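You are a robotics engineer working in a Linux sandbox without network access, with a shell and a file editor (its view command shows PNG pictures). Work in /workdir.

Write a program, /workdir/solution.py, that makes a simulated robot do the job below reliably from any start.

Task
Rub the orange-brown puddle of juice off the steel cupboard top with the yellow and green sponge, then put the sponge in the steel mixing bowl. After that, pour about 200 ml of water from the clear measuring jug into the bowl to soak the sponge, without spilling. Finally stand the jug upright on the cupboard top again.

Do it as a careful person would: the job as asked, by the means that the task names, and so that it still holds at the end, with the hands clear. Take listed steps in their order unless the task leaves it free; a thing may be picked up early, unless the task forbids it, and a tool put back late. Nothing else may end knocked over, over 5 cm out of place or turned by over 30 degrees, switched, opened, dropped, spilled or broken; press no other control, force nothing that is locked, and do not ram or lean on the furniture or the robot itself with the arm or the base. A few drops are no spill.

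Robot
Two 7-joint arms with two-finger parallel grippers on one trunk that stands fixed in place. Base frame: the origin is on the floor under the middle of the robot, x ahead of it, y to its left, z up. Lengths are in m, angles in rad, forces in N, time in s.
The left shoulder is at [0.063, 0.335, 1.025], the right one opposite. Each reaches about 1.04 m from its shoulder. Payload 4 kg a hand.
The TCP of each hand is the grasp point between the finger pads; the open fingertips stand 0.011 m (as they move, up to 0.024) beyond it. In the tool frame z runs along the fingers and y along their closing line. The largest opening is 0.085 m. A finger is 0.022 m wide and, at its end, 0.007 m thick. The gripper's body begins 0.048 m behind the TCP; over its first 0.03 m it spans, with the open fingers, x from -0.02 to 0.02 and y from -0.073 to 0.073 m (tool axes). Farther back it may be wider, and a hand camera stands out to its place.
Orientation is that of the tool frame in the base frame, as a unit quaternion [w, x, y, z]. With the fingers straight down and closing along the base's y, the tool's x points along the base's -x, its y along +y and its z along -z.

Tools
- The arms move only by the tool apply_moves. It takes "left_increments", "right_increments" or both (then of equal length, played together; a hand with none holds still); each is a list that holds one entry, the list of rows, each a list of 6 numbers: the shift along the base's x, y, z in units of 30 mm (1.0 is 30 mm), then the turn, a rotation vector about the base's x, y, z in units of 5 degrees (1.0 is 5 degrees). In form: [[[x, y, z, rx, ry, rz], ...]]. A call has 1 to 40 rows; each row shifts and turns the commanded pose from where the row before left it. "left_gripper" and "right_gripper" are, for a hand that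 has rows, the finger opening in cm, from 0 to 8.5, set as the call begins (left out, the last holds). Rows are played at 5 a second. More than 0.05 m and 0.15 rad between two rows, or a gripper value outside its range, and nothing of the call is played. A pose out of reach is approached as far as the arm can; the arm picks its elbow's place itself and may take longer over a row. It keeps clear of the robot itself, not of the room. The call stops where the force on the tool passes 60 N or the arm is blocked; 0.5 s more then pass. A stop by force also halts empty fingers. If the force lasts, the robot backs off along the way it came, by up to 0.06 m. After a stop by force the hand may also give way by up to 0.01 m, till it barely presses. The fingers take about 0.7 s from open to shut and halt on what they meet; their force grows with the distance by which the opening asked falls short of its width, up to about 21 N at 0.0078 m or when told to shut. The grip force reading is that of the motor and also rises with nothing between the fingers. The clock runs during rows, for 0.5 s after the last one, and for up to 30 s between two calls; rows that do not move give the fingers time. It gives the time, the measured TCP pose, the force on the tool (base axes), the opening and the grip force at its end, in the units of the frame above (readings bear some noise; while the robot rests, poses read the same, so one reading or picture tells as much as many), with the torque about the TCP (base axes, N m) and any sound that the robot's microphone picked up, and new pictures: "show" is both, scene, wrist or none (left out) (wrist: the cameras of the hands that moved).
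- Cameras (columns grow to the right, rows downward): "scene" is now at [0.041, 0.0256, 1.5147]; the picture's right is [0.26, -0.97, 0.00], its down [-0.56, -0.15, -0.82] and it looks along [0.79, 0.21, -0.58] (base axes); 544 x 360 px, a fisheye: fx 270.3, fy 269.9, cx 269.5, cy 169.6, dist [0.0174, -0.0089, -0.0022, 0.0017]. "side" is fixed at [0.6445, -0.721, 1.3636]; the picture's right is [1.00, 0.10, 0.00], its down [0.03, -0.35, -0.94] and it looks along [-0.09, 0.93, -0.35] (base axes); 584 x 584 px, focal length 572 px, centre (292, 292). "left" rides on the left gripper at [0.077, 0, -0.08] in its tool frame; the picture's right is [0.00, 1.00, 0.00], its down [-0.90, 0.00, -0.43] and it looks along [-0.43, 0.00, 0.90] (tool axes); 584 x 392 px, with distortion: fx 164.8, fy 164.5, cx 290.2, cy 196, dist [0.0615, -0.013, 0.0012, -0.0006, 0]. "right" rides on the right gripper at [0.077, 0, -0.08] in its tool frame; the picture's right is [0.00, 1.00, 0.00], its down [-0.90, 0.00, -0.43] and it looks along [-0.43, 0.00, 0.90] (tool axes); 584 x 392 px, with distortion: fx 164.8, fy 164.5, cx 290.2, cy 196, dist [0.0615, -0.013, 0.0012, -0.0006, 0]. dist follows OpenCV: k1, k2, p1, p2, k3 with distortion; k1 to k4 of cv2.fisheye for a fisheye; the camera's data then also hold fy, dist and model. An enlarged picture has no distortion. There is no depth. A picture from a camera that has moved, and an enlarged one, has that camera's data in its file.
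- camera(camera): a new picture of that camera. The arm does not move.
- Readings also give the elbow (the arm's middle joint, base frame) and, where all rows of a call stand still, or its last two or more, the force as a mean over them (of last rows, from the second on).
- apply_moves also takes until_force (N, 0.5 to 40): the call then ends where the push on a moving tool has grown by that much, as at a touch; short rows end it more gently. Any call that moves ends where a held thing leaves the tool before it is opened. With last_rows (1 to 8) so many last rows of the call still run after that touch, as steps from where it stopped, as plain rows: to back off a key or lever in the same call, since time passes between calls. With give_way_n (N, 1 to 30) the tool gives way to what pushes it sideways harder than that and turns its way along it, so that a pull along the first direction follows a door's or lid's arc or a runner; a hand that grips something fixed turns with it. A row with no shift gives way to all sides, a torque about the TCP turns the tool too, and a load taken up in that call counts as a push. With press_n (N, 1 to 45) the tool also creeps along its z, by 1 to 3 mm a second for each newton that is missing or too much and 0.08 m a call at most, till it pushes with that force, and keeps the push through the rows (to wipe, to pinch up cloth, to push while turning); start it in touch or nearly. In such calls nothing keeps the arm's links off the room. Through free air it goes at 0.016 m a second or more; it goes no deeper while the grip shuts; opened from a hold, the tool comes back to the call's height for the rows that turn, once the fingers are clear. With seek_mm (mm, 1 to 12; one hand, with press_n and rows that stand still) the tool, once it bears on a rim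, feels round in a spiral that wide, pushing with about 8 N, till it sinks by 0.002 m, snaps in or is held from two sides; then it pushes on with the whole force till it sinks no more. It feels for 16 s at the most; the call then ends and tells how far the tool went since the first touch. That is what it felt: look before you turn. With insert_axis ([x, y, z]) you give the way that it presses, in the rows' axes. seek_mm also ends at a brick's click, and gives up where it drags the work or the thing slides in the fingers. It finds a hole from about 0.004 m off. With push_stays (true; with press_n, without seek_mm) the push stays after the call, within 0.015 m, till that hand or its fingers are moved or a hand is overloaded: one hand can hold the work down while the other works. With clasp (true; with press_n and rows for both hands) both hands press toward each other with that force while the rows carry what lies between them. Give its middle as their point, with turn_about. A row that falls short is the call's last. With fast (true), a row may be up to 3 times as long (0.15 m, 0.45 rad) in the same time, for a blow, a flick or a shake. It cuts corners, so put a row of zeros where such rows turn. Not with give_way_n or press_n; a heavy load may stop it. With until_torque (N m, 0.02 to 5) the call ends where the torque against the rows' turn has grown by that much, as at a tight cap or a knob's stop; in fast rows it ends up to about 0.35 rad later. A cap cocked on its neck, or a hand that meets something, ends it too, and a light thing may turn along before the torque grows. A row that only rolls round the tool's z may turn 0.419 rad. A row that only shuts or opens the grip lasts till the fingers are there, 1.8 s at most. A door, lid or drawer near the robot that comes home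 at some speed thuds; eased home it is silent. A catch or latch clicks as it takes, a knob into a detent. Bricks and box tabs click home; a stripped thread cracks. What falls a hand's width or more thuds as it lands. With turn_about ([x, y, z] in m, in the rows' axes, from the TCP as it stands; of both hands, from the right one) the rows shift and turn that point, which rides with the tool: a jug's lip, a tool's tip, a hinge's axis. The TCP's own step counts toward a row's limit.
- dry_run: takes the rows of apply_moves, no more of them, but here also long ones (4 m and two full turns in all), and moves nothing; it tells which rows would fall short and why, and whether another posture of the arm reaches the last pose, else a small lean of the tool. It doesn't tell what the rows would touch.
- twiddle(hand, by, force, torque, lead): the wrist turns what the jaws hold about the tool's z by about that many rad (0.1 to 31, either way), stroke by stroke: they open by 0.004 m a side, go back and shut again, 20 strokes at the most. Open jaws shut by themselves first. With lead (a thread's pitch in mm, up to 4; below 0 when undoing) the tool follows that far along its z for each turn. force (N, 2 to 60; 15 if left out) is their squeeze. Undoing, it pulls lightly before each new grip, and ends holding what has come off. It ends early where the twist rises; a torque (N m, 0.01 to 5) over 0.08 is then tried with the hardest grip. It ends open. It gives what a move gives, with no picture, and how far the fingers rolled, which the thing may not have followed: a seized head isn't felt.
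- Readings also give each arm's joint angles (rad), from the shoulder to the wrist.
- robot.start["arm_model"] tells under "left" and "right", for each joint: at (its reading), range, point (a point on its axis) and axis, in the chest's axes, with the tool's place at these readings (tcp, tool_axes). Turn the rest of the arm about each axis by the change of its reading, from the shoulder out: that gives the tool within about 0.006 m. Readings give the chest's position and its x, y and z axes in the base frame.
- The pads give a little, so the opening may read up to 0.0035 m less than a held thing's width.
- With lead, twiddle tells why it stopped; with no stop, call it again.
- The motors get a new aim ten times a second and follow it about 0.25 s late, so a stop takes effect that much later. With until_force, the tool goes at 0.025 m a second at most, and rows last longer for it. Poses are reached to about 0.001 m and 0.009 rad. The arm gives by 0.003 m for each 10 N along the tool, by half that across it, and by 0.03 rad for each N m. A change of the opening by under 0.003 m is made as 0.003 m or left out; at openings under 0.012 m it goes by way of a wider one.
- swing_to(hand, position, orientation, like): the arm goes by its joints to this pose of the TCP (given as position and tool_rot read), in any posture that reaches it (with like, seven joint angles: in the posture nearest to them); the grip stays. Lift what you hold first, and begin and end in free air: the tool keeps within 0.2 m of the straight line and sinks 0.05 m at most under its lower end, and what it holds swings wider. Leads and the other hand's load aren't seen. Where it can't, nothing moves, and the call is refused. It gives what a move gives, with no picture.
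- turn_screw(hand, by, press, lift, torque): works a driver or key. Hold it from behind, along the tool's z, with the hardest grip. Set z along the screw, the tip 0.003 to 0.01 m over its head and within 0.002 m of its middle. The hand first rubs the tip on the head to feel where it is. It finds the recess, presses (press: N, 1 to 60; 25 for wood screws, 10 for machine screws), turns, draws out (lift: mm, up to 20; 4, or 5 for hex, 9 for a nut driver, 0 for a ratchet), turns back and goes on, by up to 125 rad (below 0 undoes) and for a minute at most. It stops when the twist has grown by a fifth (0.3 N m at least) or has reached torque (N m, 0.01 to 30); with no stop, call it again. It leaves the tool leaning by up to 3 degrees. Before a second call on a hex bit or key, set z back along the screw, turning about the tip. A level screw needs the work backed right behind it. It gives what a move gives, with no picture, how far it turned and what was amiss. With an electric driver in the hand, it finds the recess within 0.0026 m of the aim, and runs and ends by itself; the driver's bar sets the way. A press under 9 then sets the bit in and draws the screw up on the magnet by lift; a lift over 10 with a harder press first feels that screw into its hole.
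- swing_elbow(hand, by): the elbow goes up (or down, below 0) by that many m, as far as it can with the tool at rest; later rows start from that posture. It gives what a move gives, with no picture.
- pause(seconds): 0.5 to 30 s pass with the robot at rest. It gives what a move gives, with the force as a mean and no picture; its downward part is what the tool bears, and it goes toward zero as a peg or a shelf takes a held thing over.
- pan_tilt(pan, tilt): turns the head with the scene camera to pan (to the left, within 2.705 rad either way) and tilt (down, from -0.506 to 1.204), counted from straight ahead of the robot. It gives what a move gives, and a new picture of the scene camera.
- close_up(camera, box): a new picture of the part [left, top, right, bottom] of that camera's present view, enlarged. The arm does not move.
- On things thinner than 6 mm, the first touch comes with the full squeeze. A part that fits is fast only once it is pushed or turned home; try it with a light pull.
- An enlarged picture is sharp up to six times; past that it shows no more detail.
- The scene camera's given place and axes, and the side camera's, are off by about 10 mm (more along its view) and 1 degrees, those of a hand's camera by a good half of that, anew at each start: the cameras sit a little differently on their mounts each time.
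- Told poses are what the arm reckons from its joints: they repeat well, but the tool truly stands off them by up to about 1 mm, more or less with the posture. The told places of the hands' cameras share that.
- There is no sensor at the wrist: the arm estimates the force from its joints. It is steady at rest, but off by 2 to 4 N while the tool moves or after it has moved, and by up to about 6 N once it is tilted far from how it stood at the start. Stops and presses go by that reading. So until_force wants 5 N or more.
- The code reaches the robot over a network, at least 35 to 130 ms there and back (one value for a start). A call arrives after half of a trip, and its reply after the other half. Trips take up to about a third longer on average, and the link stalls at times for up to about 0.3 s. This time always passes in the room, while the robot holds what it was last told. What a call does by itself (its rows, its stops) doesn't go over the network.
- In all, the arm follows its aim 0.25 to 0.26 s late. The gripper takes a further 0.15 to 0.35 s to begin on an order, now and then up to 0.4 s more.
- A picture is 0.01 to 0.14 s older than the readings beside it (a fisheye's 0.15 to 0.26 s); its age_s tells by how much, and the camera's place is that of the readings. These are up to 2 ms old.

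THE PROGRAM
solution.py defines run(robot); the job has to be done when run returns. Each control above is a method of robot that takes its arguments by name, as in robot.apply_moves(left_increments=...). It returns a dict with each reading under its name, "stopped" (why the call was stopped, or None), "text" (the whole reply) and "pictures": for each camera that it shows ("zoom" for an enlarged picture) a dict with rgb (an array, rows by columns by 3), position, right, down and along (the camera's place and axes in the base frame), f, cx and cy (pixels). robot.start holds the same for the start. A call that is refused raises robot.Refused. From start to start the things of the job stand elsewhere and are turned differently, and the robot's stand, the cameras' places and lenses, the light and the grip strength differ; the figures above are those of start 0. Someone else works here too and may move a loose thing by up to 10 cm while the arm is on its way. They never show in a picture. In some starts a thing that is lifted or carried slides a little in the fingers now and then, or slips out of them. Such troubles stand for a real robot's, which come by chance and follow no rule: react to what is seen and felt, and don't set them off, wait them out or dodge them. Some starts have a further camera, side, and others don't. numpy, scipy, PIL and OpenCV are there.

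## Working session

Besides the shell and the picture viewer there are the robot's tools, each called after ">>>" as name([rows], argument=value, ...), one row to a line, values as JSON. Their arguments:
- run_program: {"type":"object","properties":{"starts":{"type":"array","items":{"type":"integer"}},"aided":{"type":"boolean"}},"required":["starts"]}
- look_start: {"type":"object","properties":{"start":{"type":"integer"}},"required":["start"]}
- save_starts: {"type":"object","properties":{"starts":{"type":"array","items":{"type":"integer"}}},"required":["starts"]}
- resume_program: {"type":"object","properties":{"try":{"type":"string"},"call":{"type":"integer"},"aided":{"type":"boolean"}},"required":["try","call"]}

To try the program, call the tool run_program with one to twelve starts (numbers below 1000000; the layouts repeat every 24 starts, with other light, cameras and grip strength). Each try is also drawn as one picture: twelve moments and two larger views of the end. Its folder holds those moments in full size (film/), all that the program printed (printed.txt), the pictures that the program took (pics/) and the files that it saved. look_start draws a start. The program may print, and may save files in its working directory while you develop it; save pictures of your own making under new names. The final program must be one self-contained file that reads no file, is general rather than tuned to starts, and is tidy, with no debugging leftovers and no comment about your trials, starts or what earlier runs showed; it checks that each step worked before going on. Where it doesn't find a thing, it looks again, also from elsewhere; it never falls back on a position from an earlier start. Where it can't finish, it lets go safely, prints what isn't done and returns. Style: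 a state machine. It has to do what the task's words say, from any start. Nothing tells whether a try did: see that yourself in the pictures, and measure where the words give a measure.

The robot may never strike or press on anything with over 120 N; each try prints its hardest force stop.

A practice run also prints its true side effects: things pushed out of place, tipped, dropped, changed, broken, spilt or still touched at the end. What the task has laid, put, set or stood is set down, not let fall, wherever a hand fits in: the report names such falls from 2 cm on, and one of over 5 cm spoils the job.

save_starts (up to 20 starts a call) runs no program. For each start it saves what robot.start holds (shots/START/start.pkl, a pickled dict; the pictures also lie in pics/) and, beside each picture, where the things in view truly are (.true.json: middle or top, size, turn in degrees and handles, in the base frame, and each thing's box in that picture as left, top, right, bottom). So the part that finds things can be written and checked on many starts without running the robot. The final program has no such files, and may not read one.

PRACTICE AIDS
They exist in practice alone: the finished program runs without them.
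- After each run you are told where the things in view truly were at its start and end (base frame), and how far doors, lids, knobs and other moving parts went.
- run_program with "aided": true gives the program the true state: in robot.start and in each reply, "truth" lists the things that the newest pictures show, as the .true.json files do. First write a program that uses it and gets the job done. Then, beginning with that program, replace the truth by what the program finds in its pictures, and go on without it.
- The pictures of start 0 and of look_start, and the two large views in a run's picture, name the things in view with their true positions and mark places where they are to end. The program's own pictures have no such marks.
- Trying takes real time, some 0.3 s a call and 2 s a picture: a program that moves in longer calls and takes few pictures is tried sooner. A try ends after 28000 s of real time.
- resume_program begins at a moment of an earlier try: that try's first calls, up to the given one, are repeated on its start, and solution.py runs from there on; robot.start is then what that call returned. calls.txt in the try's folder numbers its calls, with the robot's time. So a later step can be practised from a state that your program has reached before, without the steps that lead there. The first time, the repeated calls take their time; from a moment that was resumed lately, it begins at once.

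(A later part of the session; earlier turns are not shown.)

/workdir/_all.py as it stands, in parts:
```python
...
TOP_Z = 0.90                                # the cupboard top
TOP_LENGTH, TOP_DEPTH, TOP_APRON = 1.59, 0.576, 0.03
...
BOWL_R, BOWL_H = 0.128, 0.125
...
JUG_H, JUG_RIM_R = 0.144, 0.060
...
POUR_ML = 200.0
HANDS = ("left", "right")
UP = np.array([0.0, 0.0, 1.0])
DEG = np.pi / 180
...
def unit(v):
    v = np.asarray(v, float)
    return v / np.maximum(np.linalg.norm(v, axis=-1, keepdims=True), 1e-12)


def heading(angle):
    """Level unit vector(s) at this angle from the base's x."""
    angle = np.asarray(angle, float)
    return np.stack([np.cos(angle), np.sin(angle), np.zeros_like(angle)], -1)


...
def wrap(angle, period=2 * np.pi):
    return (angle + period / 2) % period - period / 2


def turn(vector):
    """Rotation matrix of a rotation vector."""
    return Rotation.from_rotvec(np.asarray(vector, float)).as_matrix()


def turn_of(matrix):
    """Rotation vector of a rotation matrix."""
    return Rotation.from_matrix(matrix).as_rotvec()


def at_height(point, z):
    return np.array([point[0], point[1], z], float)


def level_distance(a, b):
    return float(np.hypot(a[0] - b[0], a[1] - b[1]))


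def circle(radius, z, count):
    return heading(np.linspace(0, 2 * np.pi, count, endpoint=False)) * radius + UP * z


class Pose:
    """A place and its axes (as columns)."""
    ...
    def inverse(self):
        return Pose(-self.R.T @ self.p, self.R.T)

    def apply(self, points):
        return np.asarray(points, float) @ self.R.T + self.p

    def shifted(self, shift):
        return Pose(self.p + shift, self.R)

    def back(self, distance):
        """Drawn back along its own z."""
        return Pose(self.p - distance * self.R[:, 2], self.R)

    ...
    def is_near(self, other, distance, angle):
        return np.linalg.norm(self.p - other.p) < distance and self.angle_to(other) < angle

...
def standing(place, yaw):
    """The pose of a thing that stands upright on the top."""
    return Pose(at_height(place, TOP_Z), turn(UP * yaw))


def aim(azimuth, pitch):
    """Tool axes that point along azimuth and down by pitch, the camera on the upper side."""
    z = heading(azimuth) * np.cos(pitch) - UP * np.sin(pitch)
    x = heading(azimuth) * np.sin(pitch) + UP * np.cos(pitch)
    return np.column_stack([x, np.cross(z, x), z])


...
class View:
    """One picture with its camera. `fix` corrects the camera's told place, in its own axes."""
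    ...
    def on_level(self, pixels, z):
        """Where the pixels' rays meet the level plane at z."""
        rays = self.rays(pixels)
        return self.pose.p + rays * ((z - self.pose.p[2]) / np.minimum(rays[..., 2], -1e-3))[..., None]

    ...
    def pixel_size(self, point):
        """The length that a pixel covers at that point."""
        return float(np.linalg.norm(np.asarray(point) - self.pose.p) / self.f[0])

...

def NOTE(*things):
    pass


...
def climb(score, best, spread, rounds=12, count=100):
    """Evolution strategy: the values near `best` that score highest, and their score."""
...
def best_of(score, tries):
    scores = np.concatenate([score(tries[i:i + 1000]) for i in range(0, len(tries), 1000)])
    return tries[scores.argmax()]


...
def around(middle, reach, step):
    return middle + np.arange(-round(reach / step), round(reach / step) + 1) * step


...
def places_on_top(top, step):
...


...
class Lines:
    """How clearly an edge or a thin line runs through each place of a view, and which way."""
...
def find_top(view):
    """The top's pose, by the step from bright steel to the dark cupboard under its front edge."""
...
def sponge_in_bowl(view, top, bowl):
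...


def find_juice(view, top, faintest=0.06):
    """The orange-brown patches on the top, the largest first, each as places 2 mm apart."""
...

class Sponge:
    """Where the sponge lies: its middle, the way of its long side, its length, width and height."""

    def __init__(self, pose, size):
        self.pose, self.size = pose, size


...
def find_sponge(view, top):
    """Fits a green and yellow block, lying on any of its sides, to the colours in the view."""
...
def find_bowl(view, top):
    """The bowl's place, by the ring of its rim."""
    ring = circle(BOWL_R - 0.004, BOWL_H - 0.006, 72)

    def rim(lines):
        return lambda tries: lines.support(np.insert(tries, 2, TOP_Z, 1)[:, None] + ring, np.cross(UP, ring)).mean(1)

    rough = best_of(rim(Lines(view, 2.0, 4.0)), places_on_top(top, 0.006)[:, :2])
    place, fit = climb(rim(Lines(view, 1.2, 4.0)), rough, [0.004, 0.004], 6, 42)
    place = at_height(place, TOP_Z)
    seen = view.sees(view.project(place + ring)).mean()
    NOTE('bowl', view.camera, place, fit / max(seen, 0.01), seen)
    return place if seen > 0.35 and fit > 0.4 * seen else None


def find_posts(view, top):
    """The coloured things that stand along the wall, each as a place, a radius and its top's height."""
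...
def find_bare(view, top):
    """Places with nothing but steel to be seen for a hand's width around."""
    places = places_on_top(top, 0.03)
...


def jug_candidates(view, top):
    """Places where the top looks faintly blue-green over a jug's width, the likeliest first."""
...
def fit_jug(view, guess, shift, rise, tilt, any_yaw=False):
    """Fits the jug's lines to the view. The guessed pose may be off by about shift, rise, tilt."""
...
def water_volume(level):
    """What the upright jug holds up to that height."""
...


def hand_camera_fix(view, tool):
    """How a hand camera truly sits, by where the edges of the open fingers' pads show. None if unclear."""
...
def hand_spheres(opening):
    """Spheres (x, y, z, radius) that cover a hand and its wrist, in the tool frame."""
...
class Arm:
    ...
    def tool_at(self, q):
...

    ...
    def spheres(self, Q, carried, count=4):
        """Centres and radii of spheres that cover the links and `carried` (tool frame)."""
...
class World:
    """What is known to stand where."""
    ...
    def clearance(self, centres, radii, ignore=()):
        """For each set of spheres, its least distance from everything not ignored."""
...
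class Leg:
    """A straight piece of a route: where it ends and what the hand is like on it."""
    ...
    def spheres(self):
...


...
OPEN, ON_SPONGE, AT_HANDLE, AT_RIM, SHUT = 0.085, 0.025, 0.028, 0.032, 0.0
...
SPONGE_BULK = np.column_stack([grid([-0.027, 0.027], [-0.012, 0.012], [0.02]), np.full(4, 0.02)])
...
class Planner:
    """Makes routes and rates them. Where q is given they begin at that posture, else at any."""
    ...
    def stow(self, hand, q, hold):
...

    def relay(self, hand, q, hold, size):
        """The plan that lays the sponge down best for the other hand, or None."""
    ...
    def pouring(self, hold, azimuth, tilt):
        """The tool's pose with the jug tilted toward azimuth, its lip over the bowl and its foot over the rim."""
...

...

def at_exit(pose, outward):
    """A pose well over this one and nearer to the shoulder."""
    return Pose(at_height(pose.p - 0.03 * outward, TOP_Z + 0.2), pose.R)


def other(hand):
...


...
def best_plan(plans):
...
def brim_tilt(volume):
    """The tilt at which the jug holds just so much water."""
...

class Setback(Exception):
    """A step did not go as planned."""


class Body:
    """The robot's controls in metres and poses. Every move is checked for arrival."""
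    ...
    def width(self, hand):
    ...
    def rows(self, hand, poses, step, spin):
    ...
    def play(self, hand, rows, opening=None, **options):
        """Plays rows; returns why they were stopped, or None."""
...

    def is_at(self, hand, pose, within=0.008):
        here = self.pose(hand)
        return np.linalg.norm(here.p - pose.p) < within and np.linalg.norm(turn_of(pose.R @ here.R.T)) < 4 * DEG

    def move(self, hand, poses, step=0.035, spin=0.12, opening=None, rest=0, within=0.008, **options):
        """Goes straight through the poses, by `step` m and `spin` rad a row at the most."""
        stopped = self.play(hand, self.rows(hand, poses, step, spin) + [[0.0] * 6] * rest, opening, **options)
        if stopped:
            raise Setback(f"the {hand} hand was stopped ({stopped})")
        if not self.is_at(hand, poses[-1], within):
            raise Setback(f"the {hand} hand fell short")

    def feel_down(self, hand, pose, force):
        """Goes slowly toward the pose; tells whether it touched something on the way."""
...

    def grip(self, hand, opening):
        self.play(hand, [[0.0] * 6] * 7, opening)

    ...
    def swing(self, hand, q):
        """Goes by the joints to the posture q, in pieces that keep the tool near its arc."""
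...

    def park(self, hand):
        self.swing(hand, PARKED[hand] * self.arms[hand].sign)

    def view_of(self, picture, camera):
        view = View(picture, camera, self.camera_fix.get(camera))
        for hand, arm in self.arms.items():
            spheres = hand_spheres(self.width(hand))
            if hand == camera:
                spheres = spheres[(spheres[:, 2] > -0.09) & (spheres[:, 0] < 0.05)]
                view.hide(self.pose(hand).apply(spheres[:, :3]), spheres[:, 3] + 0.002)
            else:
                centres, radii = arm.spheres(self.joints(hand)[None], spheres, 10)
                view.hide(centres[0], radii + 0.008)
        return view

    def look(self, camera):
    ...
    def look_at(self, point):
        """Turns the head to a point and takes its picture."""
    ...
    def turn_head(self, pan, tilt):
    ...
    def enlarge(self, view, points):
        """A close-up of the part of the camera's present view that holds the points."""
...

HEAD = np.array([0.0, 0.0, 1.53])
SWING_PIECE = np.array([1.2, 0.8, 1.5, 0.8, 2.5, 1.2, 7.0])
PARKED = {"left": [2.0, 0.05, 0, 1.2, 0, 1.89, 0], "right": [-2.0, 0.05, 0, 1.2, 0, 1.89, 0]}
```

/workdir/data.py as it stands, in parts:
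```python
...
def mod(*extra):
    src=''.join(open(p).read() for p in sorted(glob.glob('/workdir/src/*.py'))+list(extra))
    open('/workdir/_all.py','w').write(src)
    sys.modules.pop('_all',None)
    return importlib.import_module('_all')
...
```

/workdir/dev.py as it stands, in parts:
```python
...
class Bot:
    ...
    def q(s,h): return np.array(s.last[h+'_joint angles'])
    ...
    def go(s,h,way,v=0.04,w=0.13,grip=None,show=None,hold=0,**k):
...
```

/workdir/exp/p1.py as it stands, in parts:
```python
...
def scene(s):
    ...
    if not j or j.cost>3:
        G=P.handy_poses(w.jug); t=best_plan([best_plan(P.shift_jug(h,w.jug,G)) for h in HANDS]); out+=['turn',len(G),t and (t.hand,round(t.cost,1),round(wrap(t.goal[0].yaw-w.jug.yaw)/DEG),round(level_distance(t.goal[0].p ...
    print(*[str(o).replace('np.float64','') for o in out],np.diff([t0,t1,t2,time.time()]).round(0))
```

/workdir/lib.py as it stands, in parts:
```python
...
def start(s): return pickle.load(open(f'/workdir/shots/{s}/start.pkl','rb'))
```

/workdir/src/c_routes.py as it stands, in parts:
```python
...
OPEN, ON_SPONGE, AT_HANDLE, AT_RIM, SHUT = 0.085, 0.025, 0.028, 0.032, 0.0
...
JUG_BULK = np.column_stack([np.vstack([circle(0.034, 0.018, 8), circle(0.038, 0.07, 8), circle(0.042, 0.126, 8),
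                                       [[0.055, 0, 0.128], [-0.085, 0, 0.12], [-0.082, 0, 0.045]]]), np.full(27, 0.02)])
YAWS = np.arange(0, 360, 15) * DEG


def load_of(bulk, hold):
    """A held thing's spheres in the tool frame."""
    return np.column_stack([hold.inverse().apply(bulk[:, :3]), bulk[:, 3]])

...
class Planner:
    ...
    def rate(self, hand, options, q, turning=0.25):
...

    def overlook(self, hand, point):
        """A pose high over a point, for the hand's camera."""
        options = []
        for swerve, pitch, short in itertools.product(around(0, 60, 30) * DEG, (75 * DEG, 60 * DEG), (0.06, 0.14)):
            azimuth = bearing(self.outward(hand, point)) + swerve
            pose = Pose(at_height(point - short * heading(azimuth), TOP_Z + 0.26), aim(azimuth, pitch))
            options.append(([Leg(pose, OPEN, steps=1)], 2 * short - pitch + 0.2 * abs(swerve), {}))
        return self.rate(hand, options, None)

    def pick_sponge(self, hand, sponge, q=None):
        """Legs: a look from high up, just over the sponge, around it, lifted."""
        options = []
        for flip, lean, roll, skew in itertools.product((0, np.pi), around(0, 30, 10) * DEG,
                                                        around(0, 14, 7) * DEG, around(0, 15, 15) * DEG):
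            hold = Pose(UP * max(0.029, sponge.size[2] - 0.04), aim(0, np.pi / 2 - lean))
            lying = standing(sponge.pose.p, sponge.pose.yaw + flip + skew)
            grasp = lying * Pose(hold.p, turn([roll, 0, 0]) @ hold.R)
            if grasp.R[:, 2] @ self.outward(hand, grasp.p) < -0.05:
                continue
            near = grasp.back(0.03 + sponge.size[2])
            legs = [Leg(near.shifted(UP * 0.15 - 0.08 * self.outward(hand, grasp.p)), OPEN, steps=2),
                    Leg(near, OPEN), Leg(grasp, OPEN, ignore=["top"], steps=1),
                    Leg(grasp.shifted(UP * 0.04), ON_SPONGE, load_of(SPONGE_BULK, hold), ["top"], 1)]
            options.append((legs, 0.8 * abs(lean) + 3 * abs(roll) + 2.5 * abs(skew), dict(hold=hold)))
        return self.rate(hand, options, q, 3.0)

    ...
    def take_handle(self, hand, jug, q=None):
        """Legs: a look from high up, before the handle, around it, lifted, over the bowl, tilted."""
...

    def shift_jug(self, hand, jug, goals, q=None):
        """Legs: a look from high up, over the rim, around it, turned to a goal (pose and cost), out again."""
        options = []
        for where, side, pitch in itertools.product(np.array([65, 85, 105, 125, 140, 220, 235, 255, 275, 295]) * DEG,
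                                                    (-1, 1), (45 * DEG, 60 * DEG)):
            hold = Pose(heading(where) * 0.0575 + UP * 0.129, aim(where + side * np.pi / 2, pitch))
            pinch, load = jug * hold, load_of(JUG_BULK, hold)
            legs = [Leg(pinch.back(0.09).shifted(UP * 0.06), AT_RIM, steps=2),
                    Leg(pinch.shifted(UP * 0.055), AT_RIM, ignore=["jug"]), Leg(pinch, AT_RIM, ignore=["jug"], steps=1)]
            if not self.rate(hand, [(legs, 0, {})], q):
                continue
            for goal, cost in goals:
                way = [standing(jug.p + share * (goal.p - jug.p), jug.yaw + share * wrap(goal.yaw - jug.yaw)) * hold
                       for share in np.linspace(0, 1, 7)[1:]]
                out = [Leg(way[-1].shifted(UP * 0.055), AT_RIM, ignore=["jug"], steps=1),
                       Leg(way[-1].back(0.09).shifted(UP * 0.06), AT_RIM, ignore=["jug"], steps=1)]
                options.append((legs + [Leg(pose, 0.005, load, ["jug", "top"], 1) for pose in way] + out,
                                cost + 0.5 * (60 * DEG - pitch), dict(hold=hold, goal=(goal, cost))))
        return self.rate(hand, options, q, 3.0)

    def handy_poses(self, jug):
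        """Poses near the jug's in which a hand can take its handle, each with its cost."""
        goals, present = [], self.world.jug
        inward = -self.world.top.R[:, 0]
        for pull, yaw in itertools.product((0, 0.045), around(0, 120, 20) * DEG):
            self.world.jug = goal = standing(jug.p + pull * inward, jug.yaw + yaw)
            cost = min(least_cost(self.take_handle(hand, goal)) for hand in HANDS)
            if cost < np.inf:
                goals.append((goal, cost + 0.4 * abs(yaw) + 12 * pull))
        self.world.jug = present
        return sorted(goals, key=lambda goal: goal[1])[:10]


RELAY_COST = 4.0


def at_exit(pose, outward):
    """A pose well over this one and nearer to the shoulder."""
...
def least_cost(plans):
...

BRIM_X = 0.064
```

```bash
cd /workdir && python - <<'EOF'
import re
p='src/c_routes.py'; s=open(p).read()
old=s[s.index('    def overlook(self'):s.index('    def pick_sponge(')]
new='''    def overlook(self, hand, point, q=None, load=None):
        """Legs: up, then high over a point so that the hand's camera sees it clear of the fingers."""
        options = []
        for yaw, pitch in itertools.product(YAWS, (90 * DEG, 75 * DEG, 60 * DEG)):
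            axes = aim(yaw, pitch)
            camera, sight = axes @ HAND_CAMERA, axes @ CLEAR_SIGHT
            pose = Pose(point + sight * (OVERLOOK + camera[2]) / sight[2] - camera, axes)
            here = pose if q is None else self.arms[hand].tool_at(q)
            up = Pose(at_height(here.p, max(here.p[2], pose.p[2] - 0.06)), here.R)
            opening = OPEN if load is None else ON_SPONGE
            options.append(([Leg(up, opening, load, ["top"], 2), Leg(pose, opening, load, steps=6)], -pitch, {}))
        return self.rate(hand, options, q)

'''
s=s.replace(old,new)
old=s[s.index('    def shift_jug(self'):s.index('RELAY_COST = 4.0')]
new='''    def shift_jug(self, hand, jug, goals, q=None):
        """Legs: a look from high up, over the rim, around it, drawn and turned to a goal, out again."""
        options = []
        for where, side, pitch in itertools.product(np.array([60, 80, 100, 120, 140, 220, 240, 260, 280, 300]) * DEG,
                                                    (-1, 1), (30 * DEG, 38 * DEG, 50 * DEG)):
            depth = 0.040 * np.sin(pitch) - 0.021
            hold = Pose(heading(where) * 0.0585 + UP * (JUG_H - depth), aim(where + side * np.pi / 2, pitch))
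            pinch, load = jug * hold, load_of(JUG_BULK, hold)
            legs = [Leg(pinch.back(0.09).shifted(UP * 0.06), AT_RIM, steps=2),
                    Leg(pinch.back(0.02).shifted(UP * 0.04), AT_RIM, ignore=["jug"]),
                    Leg(pinch, AT_RIM, ignore=["jug"], steps=1)]
            if not self.rate(hand, [(legs, 0, {})], q):
                continue
            for goal, cost in goals:
                way = [standing(goal.p, jug.yaw + share * wrap(goal.yaw - jug.yaw)) * hold for share in np.linspace(0, 1, 9)]
                out = [Leg(way[-1].back(0.02).shifted(UP * 0.04), AT_RIM, ignore=["jug"], steps=1),
                       Leg(way[-1].back(0.09).shifted(UP * 0.06), AT_RIM, ignore=["jug"], steps=1)]
                options.append((legs + [Leg(pose, 0.005, load, ["jug", "top"], 1) for pose in way] + out,
                                cost + 2 * (50 * DEG - pitch), dict(hold=hold, goal=goal)))
        return self.rate(hand, options, q, 3.0)

    def handy_poses(self, jug):
        """Poses near the jug's in which a hand can take its handle, each with its cost."""
        goals, present = [], self.world.jug
        inward = -self.world.top.R[:, 0]
        for pull, yaw in itertools.product((0.02, 0.07), around(0, 120, 20) * DEG):
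            self.world.jug = goal = standing(jug.p + pull * inward, jug.yaw + yaw)
            cost = min(least_cost(self.take_handle(hand, goal)) for hand in HANDS)
            if cost < AWKWARD:
                goals.append((goal, cost + 0.6 * abs(yaw) + 6 * pull))
        self.world.jug = present
        return goals


'''
s=s.replace(old,new)
s=s.replace('RELAY_COST = 4.0\n\n\n','')
s=s.replace('\n\nBRIM_X = 0.064\n','')
s=s.replace('''YAWS = np.arange(0, 360, 15) * DEG
''','''YAWS = np.arange(0, 360, 15) * DEG
OVERLOOK = 0.24                     # the hand's height over the top when its camera overlooks a place
HAND_CAMERA, CLEAR_SIGHT = np.array([0.077, 0, -0.08]), np.array([0.05, 0, 1])      # in the tool frame
AWKWARD, RELAY_COST = 3.0, 4.0      # costs over which it pays to turn the jug first, or to change hands
BRIM_X = 0.064                      # the water runs over once it stands at the rim's height this far from the axis
''')
open(p,'w').write(s)
EOF
sed -i 's/round(wrap(t.goal\[0\].yaw-w.jug.yaw)\/DEG),round(level_distance(t.goal\[0\].p,w.jug.p),2)/round(wrap(t.goal.yaw-w.jug.yaw)\/DEG),round(level_distance(t.goal.p,w.jug.p),2),round(t.hold.tilt\/DEG-90)/' exp/p1.py; python exp/p1.py 0 1 3 12 13 16 18 21
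```

```text
0 2 right 1.7 lean 0.52 wipe 0.2 stow 1.1 | jug None turn 11 ('left', (0.8), -20, 0.02, 50) [3. 0. 2.]
1 2 right 4.3 lean 0.17 wipe 0.1 stow None relay ((0.2), array([0.54, 0.01])) | jug None turn 13 ('left', (2.3), 0, 0.07, 38) [2. 4. 2.]
3 2 right 1.8 lean 0.17 wipe 0.1 stow 1.5 | jug None turn 14 ('right', (2.2), 40, 0.07, 38) [3. 0. 2.]
12 4 left 1.8 lean 0.52 wipe 0.1 stow 1.2 | jug None turn 12 ('right', (1.5), 0, 0.07, 38) [4. 0. 2.]
13 2 right 1.9 lean 0.52 wipe 0.3 stow 1.2 | jug None turn 20 ('right', (1.3), 40, 0.02, 38) [4. 0. 3.]
16 3 right 1.3 lean 0.0 wipe 0.7 stow 0.5 | jug None turn 24 ('right', (0.9), -20, 0.07, 50) [3. 0. 5.]
18 2 right 1.0 lean 0.35 wipe 0.2 stow 0.5 | jug None turn 22 ('right', (1.3), -20, 0.07, 38) [4. 0. 3.]
21 2 right 2.1 lean 0.54 wipe 0.2 stow 1.2 | jug None turn 17 ('right', (1.2), -20, 0.02, 38) [2. 0. 3.]
```

```bash
cd /workdir && python - <<'EOF'
p='src/c_routes.py'; s=open(p).read()
old=s[s.index('    def handy_poses(self'):s.index('def at_exit(')]
new='''    def handy_poses(self, jug):
        """Poses near the jug's in which a hand can take its handle, with 10 degrees to spare, and their costs."""
        goals, present, yaws = [], self.world.jug, around(0, 140, 20) * DEG
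        for pull in (0.02, 0.07):
            place, costs = jug.p - pull * self.world.top.R[:, 0], []
            for yaw in yaws:
                self.world.jug = standing(place, jug.yaw + yaw)
                costs.append([least_cost(self.take_handle(hand, self.world.jug)) for hand in HANDS])
            goals += [(standing(place, jug.yaw + yaw), cost + 0.6 * abs(yaw) + 6 * pull)
                      for yaw, cost in zip(yaws[1:] - 10 * DEG, np.maximum(costs[1:], costs[:-1]).min(1)) if cost < AWKWARD]
        self.world.jug = present
        return goals


'''
s=s.replace(old,new); open(p,'w').write(s)

p='src/d_driver.py'; s=open(p).read()
s=s.replace('''

HEAD = np.array([0.0, 0.0, 1.53])
SWING_PIECE = np.array([1.2, 0.8, 1.5, 0.8, 2.5, 1.2, 7.0])
PARKED = {"left": [2.0, 0.05, 0, 1.2, 0, 1.89, 0], "right": [-2.0, 0.05, 0, 1.2, 0, 1.89, 0]}
''','')
s=s.replace('''class Setback(Exception):''','''HEAD = np.array([0.0, 0.0, 1.53])
SWING_PIECE = np.array([1.2, 0.8, 1.5, 0.8, 2.5, 1.2, 7.0])     # the most that each joint turns in one swing
TUCKED = np.array([0.0, 0.05, 0.0, 1.2, 0.0, 1.89, 0.0])        # the hand high and near the shoulder
PARKED = {"left": 2.0, "right": -2.0}                           # the first joint's angle, out of the way


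class Setback(Exception):''')
old=s[s.index('    def park(self'):s.index('    def view_of(')]
new='''    def tucked(self, hand, first, last):
        """The tucked posture with these readings of the first and the last joint."""
        return np.concatenate([[first], (TUCKED * self.arms[hand].sign)[1:6], [last]])

    def travel(self, hand, q):
        """Swings the empty hand to the posture q: straight if that is short and clear, else tucked."""
        arm, here = self.arms[hand], self.joints(hand)
        routes = [[self.tucked(hand, here[0], here[6]), self.tucked(hand, q[0], q[6]), q]]
        if abs(q[0] - here[0]) < 0.9:
            routes.insert(0, [q])
        for route in routes:
            way = np.vstack([np.linspace(a, b, 30) for a, b in zip([here] + route, route)])
            gaps = self.world.clearance(*arm.spheres(way, hand_spheres(self.width(hand))))
            if gaps.min() > min(0.04, gaps[0], gaps[-1]) - 0.01:
                for posture in route:
                    self.swing(hand, posture)
                return
        raise Setback(f"no clear way for the {hand} arm")

    def park(self, hand):
        self.travel(hand, self.tucked(hand, PARKED[hand] * self.arms[hand].sign[0], self.joints(hand)[6]))

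    def take_up(self, plan):
        """Brings a hand to the beginning of its plan, with the other arm out of the way."""
        self.park(other(plan.hand))
        self.travel(plan.hand, plan.q)

'''
s=s.replace(old,new)
old=s[s.index('    def is_at(self'):s.index('    def move(')]
new='''    def is_at(self, hand, pose, within):
        return self.pose(hand).is_near(pose, within, 4 * DEG)

'''
s=s.replace(old,new)
s=s.replace('''    def grip(self, hand, opening):''','''    def rub(self, hand, poses, force):
        """Presses down with that force and keeps it while going level through the poses."""
        press = dict(press_n=force, insert_axis=[0, 0, -1])
        stopped = self.play(hand, [[0.0] * 6] * 6, **press)
        height = self.pose(hand).p[2]
        level = [Pose(at_height(pose.p, height), pose.R) for pose in poses]
        stopped = stopped or self.play(hand, self.rows(hand, level, 0.013, 0.05), **press)
        if stopped:
            raise Setback(f"the rubbing was stopped ({stopped})")

    def grip(self, hand, opening):''')
open(p,'w').write(s)

p='src/b_vision.py'; s=open(p).read()
s=s.replace('''    rough = best_of(rim(Lines(view, 2.0, 4.0)), places_on_top(top, 0.006)[:, :2])
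    place, fit = climb(rim(Lines(view, 1.2, 4.0)), rough, [0.004, 0.004], 6, 42)
''','''    pixel = view.pixel_size(view.on_level(view.centre, TOP_Z + BOWL_H))
    rough = best_of(rim(Lines(view, max(0.005 / pixel, 2.0), 4.0)), places_on_top(top, 0.006)[:, :2])
    place, fit = climb(rim(Lines(view, max(0.003 / pixel, 1.2), 4.0)), rough, [0.004, 0.004], 6, 42)
''')
open(p,'w').write(s)
EOF
cat > src/e_eyes.py <<'EOF'


# ------------------------------------------------------------------ looking, and looking again

JUG_BOX = np.vstack([circle(0.115, 0, 12), circle(0.115, JUG_H, 12)])
CLEAR_FIT = 0.4


class Eyes:
    """Takes the pictures in which things are found. Where one fails, it looks from elsewhere."""

    def __init__(self, body, planner):
        self.body, self.world, self.planner = body, body.world, planner

    def calibrate_hand(self, hand, view):
        self.body.camera_fix[hand] = hand_camera_fix(view, self.body.pose(hand))

    def calibrate_head(self, view, seen, true):
        """Turns the head camera's axes so that what it saw at `seen` comes to lie at `true`."""
        told, wanted = unit(view.pose.inverse().apply([seen, true]))
        self.body.camera_fix["scene"] = view.told.inverse() * view.pose * Pose([0, 0, 0], turn(np.cross(told, wanted)))

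    def top(self):
        for pan in (self.body.now["head pan, tilt"][0], 0.0, 0.7, -0.7, 1.4, -1.4):
            top = find_top(self.body.turn_head(pan, 0.7))
            if top is not None:
                return top
        raise Setback("the cupboard top is not to be seen")

    def head_view(self, along=0.0):
        for hand in HANDS:
            self.body.park(hand)
        return self.body.look_at(self.world.top.apply([TOP_DEPTH / 2, along, 0]))

    def other_views(self):
        for along in (-0.35, 0.35):
            yield self.head_view(along)
        for along in (0.0, -0.3, 0.3):
            spot = self.world.top.apply([TOP_DEPTH / 2, along, 0])
            plan = best_plan([best_plan(self.planner.overlook(hand, spot)) for hand in HANDS])
            if plan:
                self.body.take_up(plan)
                yield self.body.look(plan.hand)

    def search(self, name, find, view):
        """What `find` finds in this view or, with both hands empty, in any other."""
        for view in itertools.chain([view], self.other_views()):
            found = find(view, self.world.top)
            if found is not None:
                return found
        raise Setback(f"the {name} is not to be seen")

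    def find_jug(self, view, top):
        """The standing jug, anywhere in a camera's present view."""
        for place in jug_candidates(view, top):
            jug = fit_jug(self.body.enlarge(view, place + JUG_BOX), standing(place, 0), 0.012, 0.008, 1 * DEG, True)
            NOTE('jug', view.camera, jug)
            if jug.fit > CLEAR_FIT:
                return standing(jug.pose.p, jug.pose.yaw)
        return None

    def jug_near(self, view, guess, shift, rise, tilt):
        """The jug close to where it is thought to be, or None."""
        jug = fit_jug(self.body.enlarge(view, guess.apply(JUG_BOX)), guess, shift, rise, tilt)
        NOTE('jug', view.camera, jug, guess)
        return jug if jug.fit > CLEAR_FIT else None

    def jug_before(self, hand):
        """The standing jug as the hand's camera sees it."""
        view = self.body.look(hand)
        jug = self.jug_near(view, self.world.jug, 0.01, 0.002, 0.5 * DEG)
        return standing(jug.pose.p, jug.pose.yaw) if jug else self.find_jug(view, self.world.top)

    def jug_in_hand(self, view, hold):
        guess = self.body.pose(view.camera) * hold.inverse()
        for shift, tilt in ((0.006, 6 * DEG), (0.02, 15 * DEG)):
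            jug = self.jug_near(view, guess, shift, 2 * shift, tilt)
            if jug:
                return jug
        raise Setback("the jug is not to be seen in the hand")

    def bowl_from(self, view):
        """The bowl as a hand's camera sees it, or else as the head does."""
        bowl = find_bowl(view, self.world.top)
        if bowl is None:
            bowl = find_bowl(self.body.look_at(self.world.bowl), self.world.top)
        if bowl is None:
            raise Setback("the bowl is not to be seen")
        return bowl
EOF
cat > src/f_states.py <<'EOF'


# ------------------------------------------------------------------ the state machine

STEPS = ("wipe the juice up", "put the sponge in the bowl", "pour the water", "stand the jug on the top")
WIPED, STOWED, POURED, STOOD = STEPS
HELD_WIDTH = {"sponge": (0.012, 0.05), "jug": (0.005, 0.018), "rim": (0.001, 0.012)}
RUB_FORCE = 8.0
FIRST_POUR_ML, POUR_TOLERANCE_ML = 150.0, 12.0


class Job:
    """What is known and done so far. Each state is a method that returns the next state."""

    def __init__(self, robot):
        self.world = World()
        self.body = Body(robot, self.world)
        self.planner = Planner(self.body.arms, self.world)
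        self.eyes = Eyes(self.body, self.planner)
        self.done = set()
        self.hand, self.held, self.hold = HANDS[0], None, None
        self.view = None            # the head's picture from the last survey
        self.puddle = None          # where the juice was at first
        self.juice = None           # what is left of it
        self.sponge = None
        self.relayed = False
        self.jug_home = None        # where the jug was lifted from
        self.full = None            # what the jug held before the first pour
        self.volume = None          # what it holds now
        self.azimuth = None         # the way in which it pours
        self.last_tilt = None
        self.late = 0.0             # how much more it has to be tilted than its shape tells

    # ---- helpers

    def joints(self):
        return self.body.joints(self.hand)

    def pose(self):
        return self.body.pose(self.hand)

    def move(self, *poses, **options):
        self.body.move(self.hand, poses, **options)

    def holds(self, thing):
        least, most = HELD_WIDTH[thing]
        return least < self.body.width(self.hand) < most

    def check_held(self):
        if not self.holds(self.held):
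            raise Setback(f"the {self.held} is no longer in the hand")

    def best(self, plans, what):
        plan = best_plan(plans)
        if plan is None:
            raise Setback(f"no way to {what}")
        return plan

    def approach(self, plan, opening, look_and_plan):
        """Brings the fingers around a thing, looking and planning anew until they are in line with it."""
        self.hand = plan.hand
        self.body.take_up(plan)
        if abs(self.body.width(self.hand) - opening) > 0.003:
            self.body.grip(self.hand, opening)
        for _ in range(6):
            plan = look_and_plan()
            high, near, grasp = plan.poses[:3]
            if self.pose().is_near(near, 0.012, 8 * DEG):
                self.move(near, rest=1, within=0.003)
                self.move(grasp, step=0.005, until_force=12, within=0.004)
                return plan
            self.move(*([near] if self.pose().is_near(near, 0.04, 20 * DEG) or self.pose().is_near(high, 0.04, 20 * DEG)
                        else [high]), rest=1)
        raise Setback("the hand does not come in line with the thing")

    def close_on(self, thing):
        self.body.grip(self.hand, SHUT)
        if not self.holds(thing):
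            raise Setback(f"the fingers missed the {thing}")

    def set_down(self, pose, opening):
        """Lowers the load till it touches, and lets go."""
        self.move(pose.shifted(UP * 0.02), step=0.02, spin=0.06)
        self.check_held()
        for _ in range(3):
            self.body.feel_down(self.hand, pose.shifted(-UP * 0.005), 6)
            if self.pose().p[2] < pose.p[2] + 0.006:
                break
        self.body.grip(self.hand, opening)
        self.held = None

    # ---- getting to know the place

    def look_around(self):
        for hand in HANDS:
            if hand not in self.body.camera_fix:
                self.eyes.calibrate_hand(hand, View(self.body.robot.start["pictures"][hand], hand))
        for hand in HANDS:
            self.body.park(hand)
            if self.body.camera_fix[hand] is None:
                self.eyes.calibrate_hand(hand, self.body.look(hand))
        self.world.top = self.eyes.top()
        self.view = self.eyes.head_view()
        self.world.posts = find_posts(self.view, self.world.top)
        self.juice = self.eyes.search("juice", find_puddle, self.view)
        return self.measure_puddle

    def measure_puddle(self):
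        """A hand's camera sees the puddle exactly; the head's camera is set right by it."""
        plan = self.best([best_plan(self.planner.overlook(hand, self.juice.mean(0))) for hand in HANDS], "overlook the juice")
        self.hand = plan.hand
        self.body.take_up(plan)
        self.puddle = self.juice = self.eyes.search("juice", find_puddle, self.body.look(self.hand))
        seen = find_puddle(self.view, self.world.top)
        if seen is not None:
            self.eyes.calibrate_head(self.view, seen.mean(0), self.puddle.mean(0))
        NOTE('puddle', self.puddle.mean(0), len(self.puddle), seen.mean(0), len(seen))
        return self.survey

    def survey(self):
        world, view = self.world, self.eyes.head_view()
        world.top = find_top(view) or world.top
        world.posts, world.bare, self.view = find_posts(view, world.top), find_bare(view, world.top), view
        NOTE('top', world.top)
        world.jug = self.eyes.search("jug", self.eyes.find_jug, view)
        world.bowl = self.eyes.search("bowl", find_bowl, view)
        if STOWED not in self.done:
            return self.fetch_sponge
        return self.fetch_jug if POURED not in self.done else self.check_jug

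    # ---- the sponge

    def fetch_sponge(self):
        juice = None if WIPED in self.done else self.juice

        def look_and_plan():
            self.sponge = find_sponge(self.body.look(self.hand), self.world.top)
            if self.sponge is None:
                raise Setback("the sponge is not before the hand")
            return self.best([self.planner.fetch_sponge(self.hand, self.sponge, juice, self.joints())], "take the sponge")

        self.sponge = self.eyes.search("sponge", find_sponge, self.view)
        plan = self.best([self.planner.fetch_sponge(hand, self.sponge, juice) for hand in HANDS], "reach the sponge")
        plan = self.approach(plan, OPEN, look_and_plan)
        self.close_on("sponge")
        self.held, self.hold = "sponge", plan.hold
        self.move(plan.poses[3], step=0.015)
        return self.stow_sponge if WIPED in self.done else self.wipe

    def wipe(self):
        self.check_held()
        plan = best_plan(self.planner.wipe(self.hand, self.joints(), self.hold, self.sponge.size[0], self.juice))
        if plan is None:
            return self.relay_sponge
        self.move(*plan.poses[:2])
        self.move(plan.strokes[0].shifted(UP * 0.004), step=0.02)
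        self.check_held()
        self.body.rub(self.hand, plan.strokes, RUB_FORCE)
        self.move(plan.poses[-1], step=0.02, within=0.015)
        return self.check_top

    def check_top(self):
        self.check_held()
        middle, load = self.puddle.mean(0), load_of(SPONGE_BULK, self.hold)
        self.move(*self.best(self.planner.overlook(self.hand, middle, self.joints(), load), "overlook the top").poses, rest=1)
        view = self.body.enlarge(self.body.look(self.hand), middle + circle(0.12, 0, 12))
        left = [patch for patch in find_juice(view, self.world.top) if level_distance(patch.mean(0), middle) < 0.12]
        NOTE('left', [len(patch) for patch in left])
        if sum(map(len, left)) > 8:
            self.juice = np.vstack(left)
            return self.wipe
        self.done.add(WIPED)
        self.world.bare = np.vstack([self.world.bare, self.puddle[::len(self.puddle) // 6]])
        return self.stow_sponge

    def stow_sponge(self):
        self.check_held()
        plan = best_plan(self.planner.stow(self.hand, self.joints(), self.hold))
        if plan is None or (plan.cost > RELAY_COST and not self.relayed):
            return self.relay_sponge
        self.move(*plan.poses[:2], rest=1)
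        thought, self.world.bowl = self.world.bowl, self.eyes.bowl_from(self.body.look(self.hand))
        if level_distance(thought, self.world.bowl) > 0.02:
            return self.stow_sponge
        plan = self.best(self.planner.stow(self.hand, self.joints(), self.hold), "put the sponge in the bowl")
        self.move(plan.poses[1])
        self.set_down(plan.poses[2], OPEN)
        self.move(plan.poses[4], step=0.025, rest=1)
        if sponge_in_bowl(self.body.look(self.hand), self.world.top, self.world.bowl):
            self.done.add(STOWED)
        return self.survey

    def relay_sponge(self):
        """Lays the sponge where the other hand can take it."""
        self.relayed = True
        plan = self.planner.relay(self.hand, self.joints(), self.hold, self.sponge.size)
        if plan is None:
            return self.stow_sponge if WIPED in self.done else self.give_up
        self.move(*plan.poses[:2])
        self.set_down(plan.poses[2], OPEN)
        self.move(plan.poses[4])
        return self.survey

    # ---- the jug

    def see_jug(self):
        self.world.jug = self.eyes.jug_before(self.hand)
        if self.world.jug is None:
            raise Setback("the jug is not before the hand")
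        return self.world.jug

    def fetch_jug(self):
        def look_and_plan():
            return self.best(self.planner.take_handle(self.hand, self.see_jug(), self.joints()), "take the jug's handle")

        plan = best_plan([best_plan(self.planner.take_handle(hand, self.world.jug)) for hand in HANDS])
        if plan is None or plan.cost > AWKWARD:
            return self.turn_jug
        plan = self.approach(plan, AT_HANDLE, look_and_plan)
        self.close_on("jug")
        self.held, self.hold, self.jug_home = "jug", plan.hold, self.world.jug
        self.move(self.pose().shifted(UP * 0.025), step=0.006, rest=3)
        self.gauge()
        return self.carry_jug

    def turn_jug(self):
        """Draws the jug nearer by its rim and turns it, so that its handle can be taken."""
        def look_and_plan():
            return self.best(self.planner.shift_jug(self.hand, self.see_jug(), goals, self.joints()), "take the jug's rim")

        goals = self.planner.handy_poses(self.world.jug)
        plan = self.best([best_plan(self.planner.shift_jug(hand, self.world.jug, goals)) for hand in HANDS], "reach the jug")
        plan = self.approach(plan, AT_RIM, look_and_plan)
        self.close_on("rim")
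        self.move(*[pose.shifted(UP * 0.003) for pose in plan.poses[2:-2]], plan.poses[-3], step=0.007, spin=0.05)
        self.body.grip(self.hand, AT_RIM)
        self.world.jug = plan.goal
        self.move(*plan.poses[-2:], step=0.02)
        return self.survey

    def gauge(self):
        """Sees how the jug sits in the hand and how much it holds; returns the hand camera's view."""
        self.check_held()
        view = self.body.look(self.hand)
        jug = self.eyes.jug_in_hand(view, self.hold)
        self.hold, self.volume = jug.pose.inverse() * self.pose(), water_volume(jug.level)
        NOTE('gauge', self.volume, jug.water_fit, self.hold)
        return view

    def carry_jug(self):
        self.check_held()
        plan = self.best(self.planner.pour(self.hand, self.joints(), self.hold), "pour")
        self.azimuth = plan.azimuth
        self.move(*plan.poses[:2], step=0.018, spin=0.06, rest=8)
        return self.measure_water

    def measure_water(self):
        thought, self.world.bowl = self.world.bowl, self.eyes.bowl_from(self.gauge())
        if self.last_tilt is None:
            self.full = self.volume
        if self.full - self.volume > POUR_ML - POUR_TOLERANCE_ML:
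            self.done.add(POURED)
            return self.stand_jug
        return self.carry_jug if level_distance(thought, self.world.bowl) > 0.02 else self.pour

    def pour(self):
        """Tilts the jug till it holds no more than is to stay in it, and rights it again."""
        def tilted(begin, end):
            return [self.planner.pouring(self.hold, self.azimuth, tilt)
                    for tilt in np.linspace(begin, end, int(abs(end - begin) / (3 * DEG)) + 2)]

        if self.last_tilt is not None:
            self.late = self.last_tilt - brim_tilt(self.volume)
        wanted = POUR_ML if self.last_tilt is not None else FIRST_POUR_ML
        first_drop, tilt = brim_tilt(self.volume) + self.late - 4 * DEG, brim_tilt(self.full - wanted) + self.late
        NOTE('pour', self.full, self.volume, self.late / DEG, tilt / DEG)
        self.move(*tilted(0, first_drop), step=0.018, spin=0.055)
        self.last_tilt = tilt
        self.move(*tilted(first_drop, tilt), spin=0.015, rest=18)
        NOTE('peak', self)
        self.move(*tilted(tilt, 0), step=0.018, spin=0.055, rest=8)
        return self.measure_water

    def stand_jug(self):
        self.check_held()
        plan = self.best(self.planner.stand_jug(self.hand, self.joints(), self.hold, self.jug_home), "stand the jug down")
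        self.move(*plan.poses[:2], step=0.018, spin=0.06)
        self.set_down(plan.poses[2], AT_HANDLE)
        self.world.jug = plan.goal
        self.move(plan.poses[3], step=0.012)
        self.move(plan.poses[4])
        return self.survey

    def check_jug(self):
        """The survey has just found the jug standing on the top."""
        self.done.add(STOOD)
        return None

    # ---- when things go wrong

    def recover(self):
        return self.give_up

    def give_up(self):
        return None


def run(robot):
    job = Job(robot)
    state, visits = job.look_around, {}
    while state is not None:
        visits[state] = visits.get(state, 0) + 1
        NOTE('state', state.__name__, job)
        try:
            state = state() if visits[state] < 8 else None
        except Setback as setback:
            print(f"{state.__name__}: {setback}")
            state = job.recover
    for step in STEPS:
        if step not in job.done:
            print("Not done:", step)
EOF
python - <<'EOF'
p='/workdir/src/b_vision.py'; s=open(p).read()
s=s.replace('''class Sponge:''','''def find_puddle(view, top):
    """The largest patch of juice that lies clear of the things along the wall, or None."""
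    return next((patch for patch in find_juice(view, top)
                 if len(patch) > 200 and top.inverse().apply(patch.mean(0))[0] < TOP_DEPTH - 0.15), None)


class Sponge:''')
open(p,'w').write(s)
p='/workdir/src/a_geometry.py'; s=open(p).read()
s=s[:s.index('\n\ndef NOTE(')]
open(p,'w').write(s)
EOF
cat > build.py <<'EOF'
"""build.py          -> final solution.py (NOTE lines stripped)
   build.py dev ...  -> with dev hooks and further files"""
import sys,glob,re
src=''.join(open(p).read() for p in sorted(glob.glob('/workdir/src/*.py')))
if sys.argv[1:2]==['dev']:
    src+=''.join(open(p).read() for p in ['/workdir/dev.py']+sys.argv[2:])
else:
    src=re.sub(r'(?m)^ *NOTE\(.*\n','',src)
compile(src,'solution.py','exec')
open('/workdir/solution.py','w').write(src)
print(len(src.splitlines()),'lines')
EOF
sed -i "s|    open('/workdir/_all.py','w').write(src)|    open('/workdir/_all.py','w').write(src+'\\\\n\\\\ndef NOTE(*a): pass\\\\n'*(not extra))|" data.py; cat data.py | head -8
python - <<'EOF'
import json,glob
f=sorted(glob.glob('/workdir/shots/0/pics/*scene.true.json'))[0]
for t in json.load(open(f))['things']: print(str(t)[:420])
EOF
```

```text
import pickle,glob,sys,importlib,types,numpy as np
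def mod(*extra):
    src=''.join(open(p).read() for p in sorted(glob.glob('/workdir/src/*.py'))+list(extra))
    open('/workdir/_all.py','w').write(src+'\n\ndef NOTE(*a): pass\n'*(not extra))
    sys.modules.pop('_all',None)
    return importlib.import_module('_all')
class Fake:
    def __init__(s,start): s.start=start
{'name': 'sponge', 'centre': [0.732, -0.164, 0.916], 'corners': [[0.759, -0.117, 0.903], [0.678, -0.157, 0.929], [0.705, -0.211, 0.903], [0.786, -0.171, 0.903]], 'top_z': 0.932, 'box': [367, 198, 392, 227]}
{'name': 'bowl', 'top': [0.556, 0.222, 0.904], 'size': [0.089, 0.089], 'yaw': 169.0}
{'name': 'measuring jug', 'centre': [0.869, 0.178, 0.972], 'size': [0.173, 0.12, 0.145], 'yaw': -50.0, 'tilt': 0, 'foot_top_z': [0.9, 1.045], 'handles': [[0.921, 0.116, 0.98]], 'box': [266, 136, 309, 185]}
{'name': 'steel mixing bowl', 'centre': [0.556, 0.222, 0.962], 'size': [0.26, 0.256, 0.125], 'yaw': 169.0, 'tilt': 0, 'foot_top_z': [0.9, 1.025], 'box': [200, 175, 295, 250]}
{'name': 'steel cupboard top', 'top': [0.742, -0.05, 0.9], 'size': [1.59, 0.576], 'yaw': -90.0}
```

```bash
cd /workdir && cat > dev.py <<'EOF'


# ---- DEV HOOKS
import pickle as _pickle, time as _time, traceback as _tb
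np.set_printoptions(precision=3, suppress=True, linewidth=200)
_T, _S = {}, dict(n=0, body=None, log=None, views=[])
_call = Body.call
def _spy(self, control, **k):
    _S['body'] = self
    r = _call(self, control, **k); _S['n'] += 1
    for t in r.get('truth', []) or []: _T[t['name']] = t
    if control in ('apply_moves', 'swing_to'):
        h = k.get('hand') or ('left' if 'left_increments' in k else 'right')
        rows = k.get(h + '_increments')
        _w('   #%d %.1f %s %s n=%s %s p=%s w=%.4f F=%s q=%s %s' % (_S['n'], r['time_s'], control[:5], h[0], rows and len(rows[0]),
           {a: b for a, b in k.items() if a in ('until_force', 'press_n', h + '_gripper')} or '', np.array(r[h + '_position']), r[h + '_width'],
           np.array(r[h + '_contact_force']).round(0), np.array(r[h + '_joint angles']).round(2), r['stopped'] or ''))
        for line in r['text'].splitlines():
            if any(w in line for w in ('sound', 'short', 'thud', 'heard')): _w('      text: ' + line[:200])
    for cam, p in (r.get('pictures') or {}).items():
        _w('   #%d picture %s %s' % (_S['n'], control, k.get('camera', '')))
        _S['views'].append(dict(n=_S['n'], camera=k.get('camera', 'scene'), pic=dict(p), truth=dict(_T), state=_S.get('state'), fix={c: f and (f.p, f.R) for c, f in self.camera_fix.items()},
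                                now={a: b for a, b in self.now.items() if a not in ('pictures', 'text', 'truth')}))
    return r
Body.call = _spy
def _w(s):
    if _S['log'] is None: _S['log'] = open('log.txt', 'w')
    _S['log'].write(s + '\n'); _S['log'].flush()
def _mm(v): return (np.asarray(v) * 1000).round(1)
def NOTE(tag, *a):
    try:
        if tag == 'state':
            _S['state'] = a[0]; _S['job'] = a[1]; _w('== %s  t=%.0f call=%d' % (a[0], a[1].body.now['time_s'], _S['n']))
        elif tag == 'sponge':
            cam, f, fit = a; s = 'sponge %s fit %.2f' % (cam, fit)
            if f:
                s += ' at %s yaw %.0f size %s' % (f.pose.p, f.pose.yaw / DEG, f.size)
                if 'sponge' in _T: s += ' err %s' % _mm((f.pose.p - _T['sponge']['centre'])[:2])
            _w(s)
        elif tag == 'bowl':
            cam, p, fit, seen = a; s = 'bowl %s %s fit %.2f seen %.2f' % (cam, p, fit, seen)
            if 'steel mixing bowl' in _T: s += ' err %s' % _mm((p - _T['steel mixing bowl']['centre'])[:2])
            _w(s)
        elif tag == 'jug':
            cam, j = a[:2]; s = 'jug %s %s yaw %.1f tilt %.1f fit %.2f level %.4f (%.0f ml) wfit %.2f' % (cam, j.pose.p, j.pose.yaw / DEG, j.pose.tilt / DEG, j.fit, j.level, water_volume(j.level), j.water_fit)
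            if len(a) > 2: s += ' | moved %s %s' % (_mm(j.pose.p - a[2].p), (turn_of(a[2].R.T @ j.pose.R) / DEG).round(1))
            if 'measuring jug' in _T:
                t = _T['measuring jug']; s += ' | err handle %s centre %s yaw %.1f truetilt %s' % (_mm(j.pose.apply([-0.0945, 0, 0.08]) - t['handles'][0]), _mm(j.pose.apply([-0.0145, 0, 0.072]) - t['centre']), wrap(j.pose.yaw - np.pi - t['yaw'] * DEG) / DEG, t.get('tilt'))
            _w(s)
        elif tag == 'gauge':
            _w('gauge %.0f ml wfit %.2f hold %s' % (a[0], a[1], _mm(a[2].p)))
        elif tag == 'top':
            s = 'top %s %.1f' % (a[0].p, a[0].yaw / DEG)
            if 'steel cupboard top' in _T: s += ' err %s' % _mm((a[0].apply([0.288, 0, 0]) - _T['steel cupboard top']['top'])[:2])
            _w(s)
        elif tag == 'peak':
            if PEAK:
                job = a[0]; job.eyes.jug_in_hand(job.body.look(job.hand), job.hold)
        else:
            _w(tag + ' ' + ' '.join(str(np.round(x, 3)) if isinstance(x, (float, np.ndarray)) else str(x) for x in a))
    except Exception:
        _w('NOTE failed ' + _tb.format_exc()[-300:])
PEAK = False
_run = run
def run(robot):
    for t in robot.start.get('truth', []) or []: _T[t['name']] = t
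    try:
        _run(robot)
    except Exception:
        _w(_tb.format_exc()); print(_tb.format_exc()[-500:])
    finally:
        _pickle.dump(dict(views=_S['views'], start={k: v for k, v in robot.start.items() if k != 'pictures'}), open('views.pkl', 'wb'))
EOF
python build.py dev && python -c "import solution"
```

```text
1670 lines
```

>>> run_program(starts=[10], aided=true)

```text
start 10: the program ran to its end; ended at 92 s after 41 calls; force stops 0; side effects: sponge is still touched; picture: runs/015_start10/film.png
truly, at the start (base frame, m): sponge middle [0.547, -0.25, 0.916]; measuring jug middle [0.719, -0.135, 0.972], turned -62.0 degrees; steel mixing bowl middle [0.619, 0.409, 0.962], turned 98.0 degrees; steel cupboard top top [0.742, 0.0, 0.9], turned -90.0 degrees
truly, at the end (base frame, m): sponge middle [0.556, -0.261, 0.933]; measuring jug middle [0.719, -0.135, 0.972], turned -62.0 degrees; steel mixing bowl middle [0.619, 0.409, 0.962], turned 98.0 degrees; steel cupboard top top [0.742, 0.0, 0.9], turned -90.0 degrees; tea towel middle [0.798, -0.45, 0.903], its own corners [[0.684, -0.617, 0.901], [0.689, -0.615, 0.903], [0.688, -0.608, 0.904], [0.688, -0.604, 0.906]], 27% lying open
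truly, parts that move: right steel cupboard sliding door slides from 0 (shut) to 640 (open) mm: 0 at the start, 0 to 0 on the way, 0 at the end
wipe: the sponge is no longer in the hand
Not done: wipe the juice up
Not done: put the sponge in the bowl
Not done: pour the water
Not done: stand the jug on the top
```

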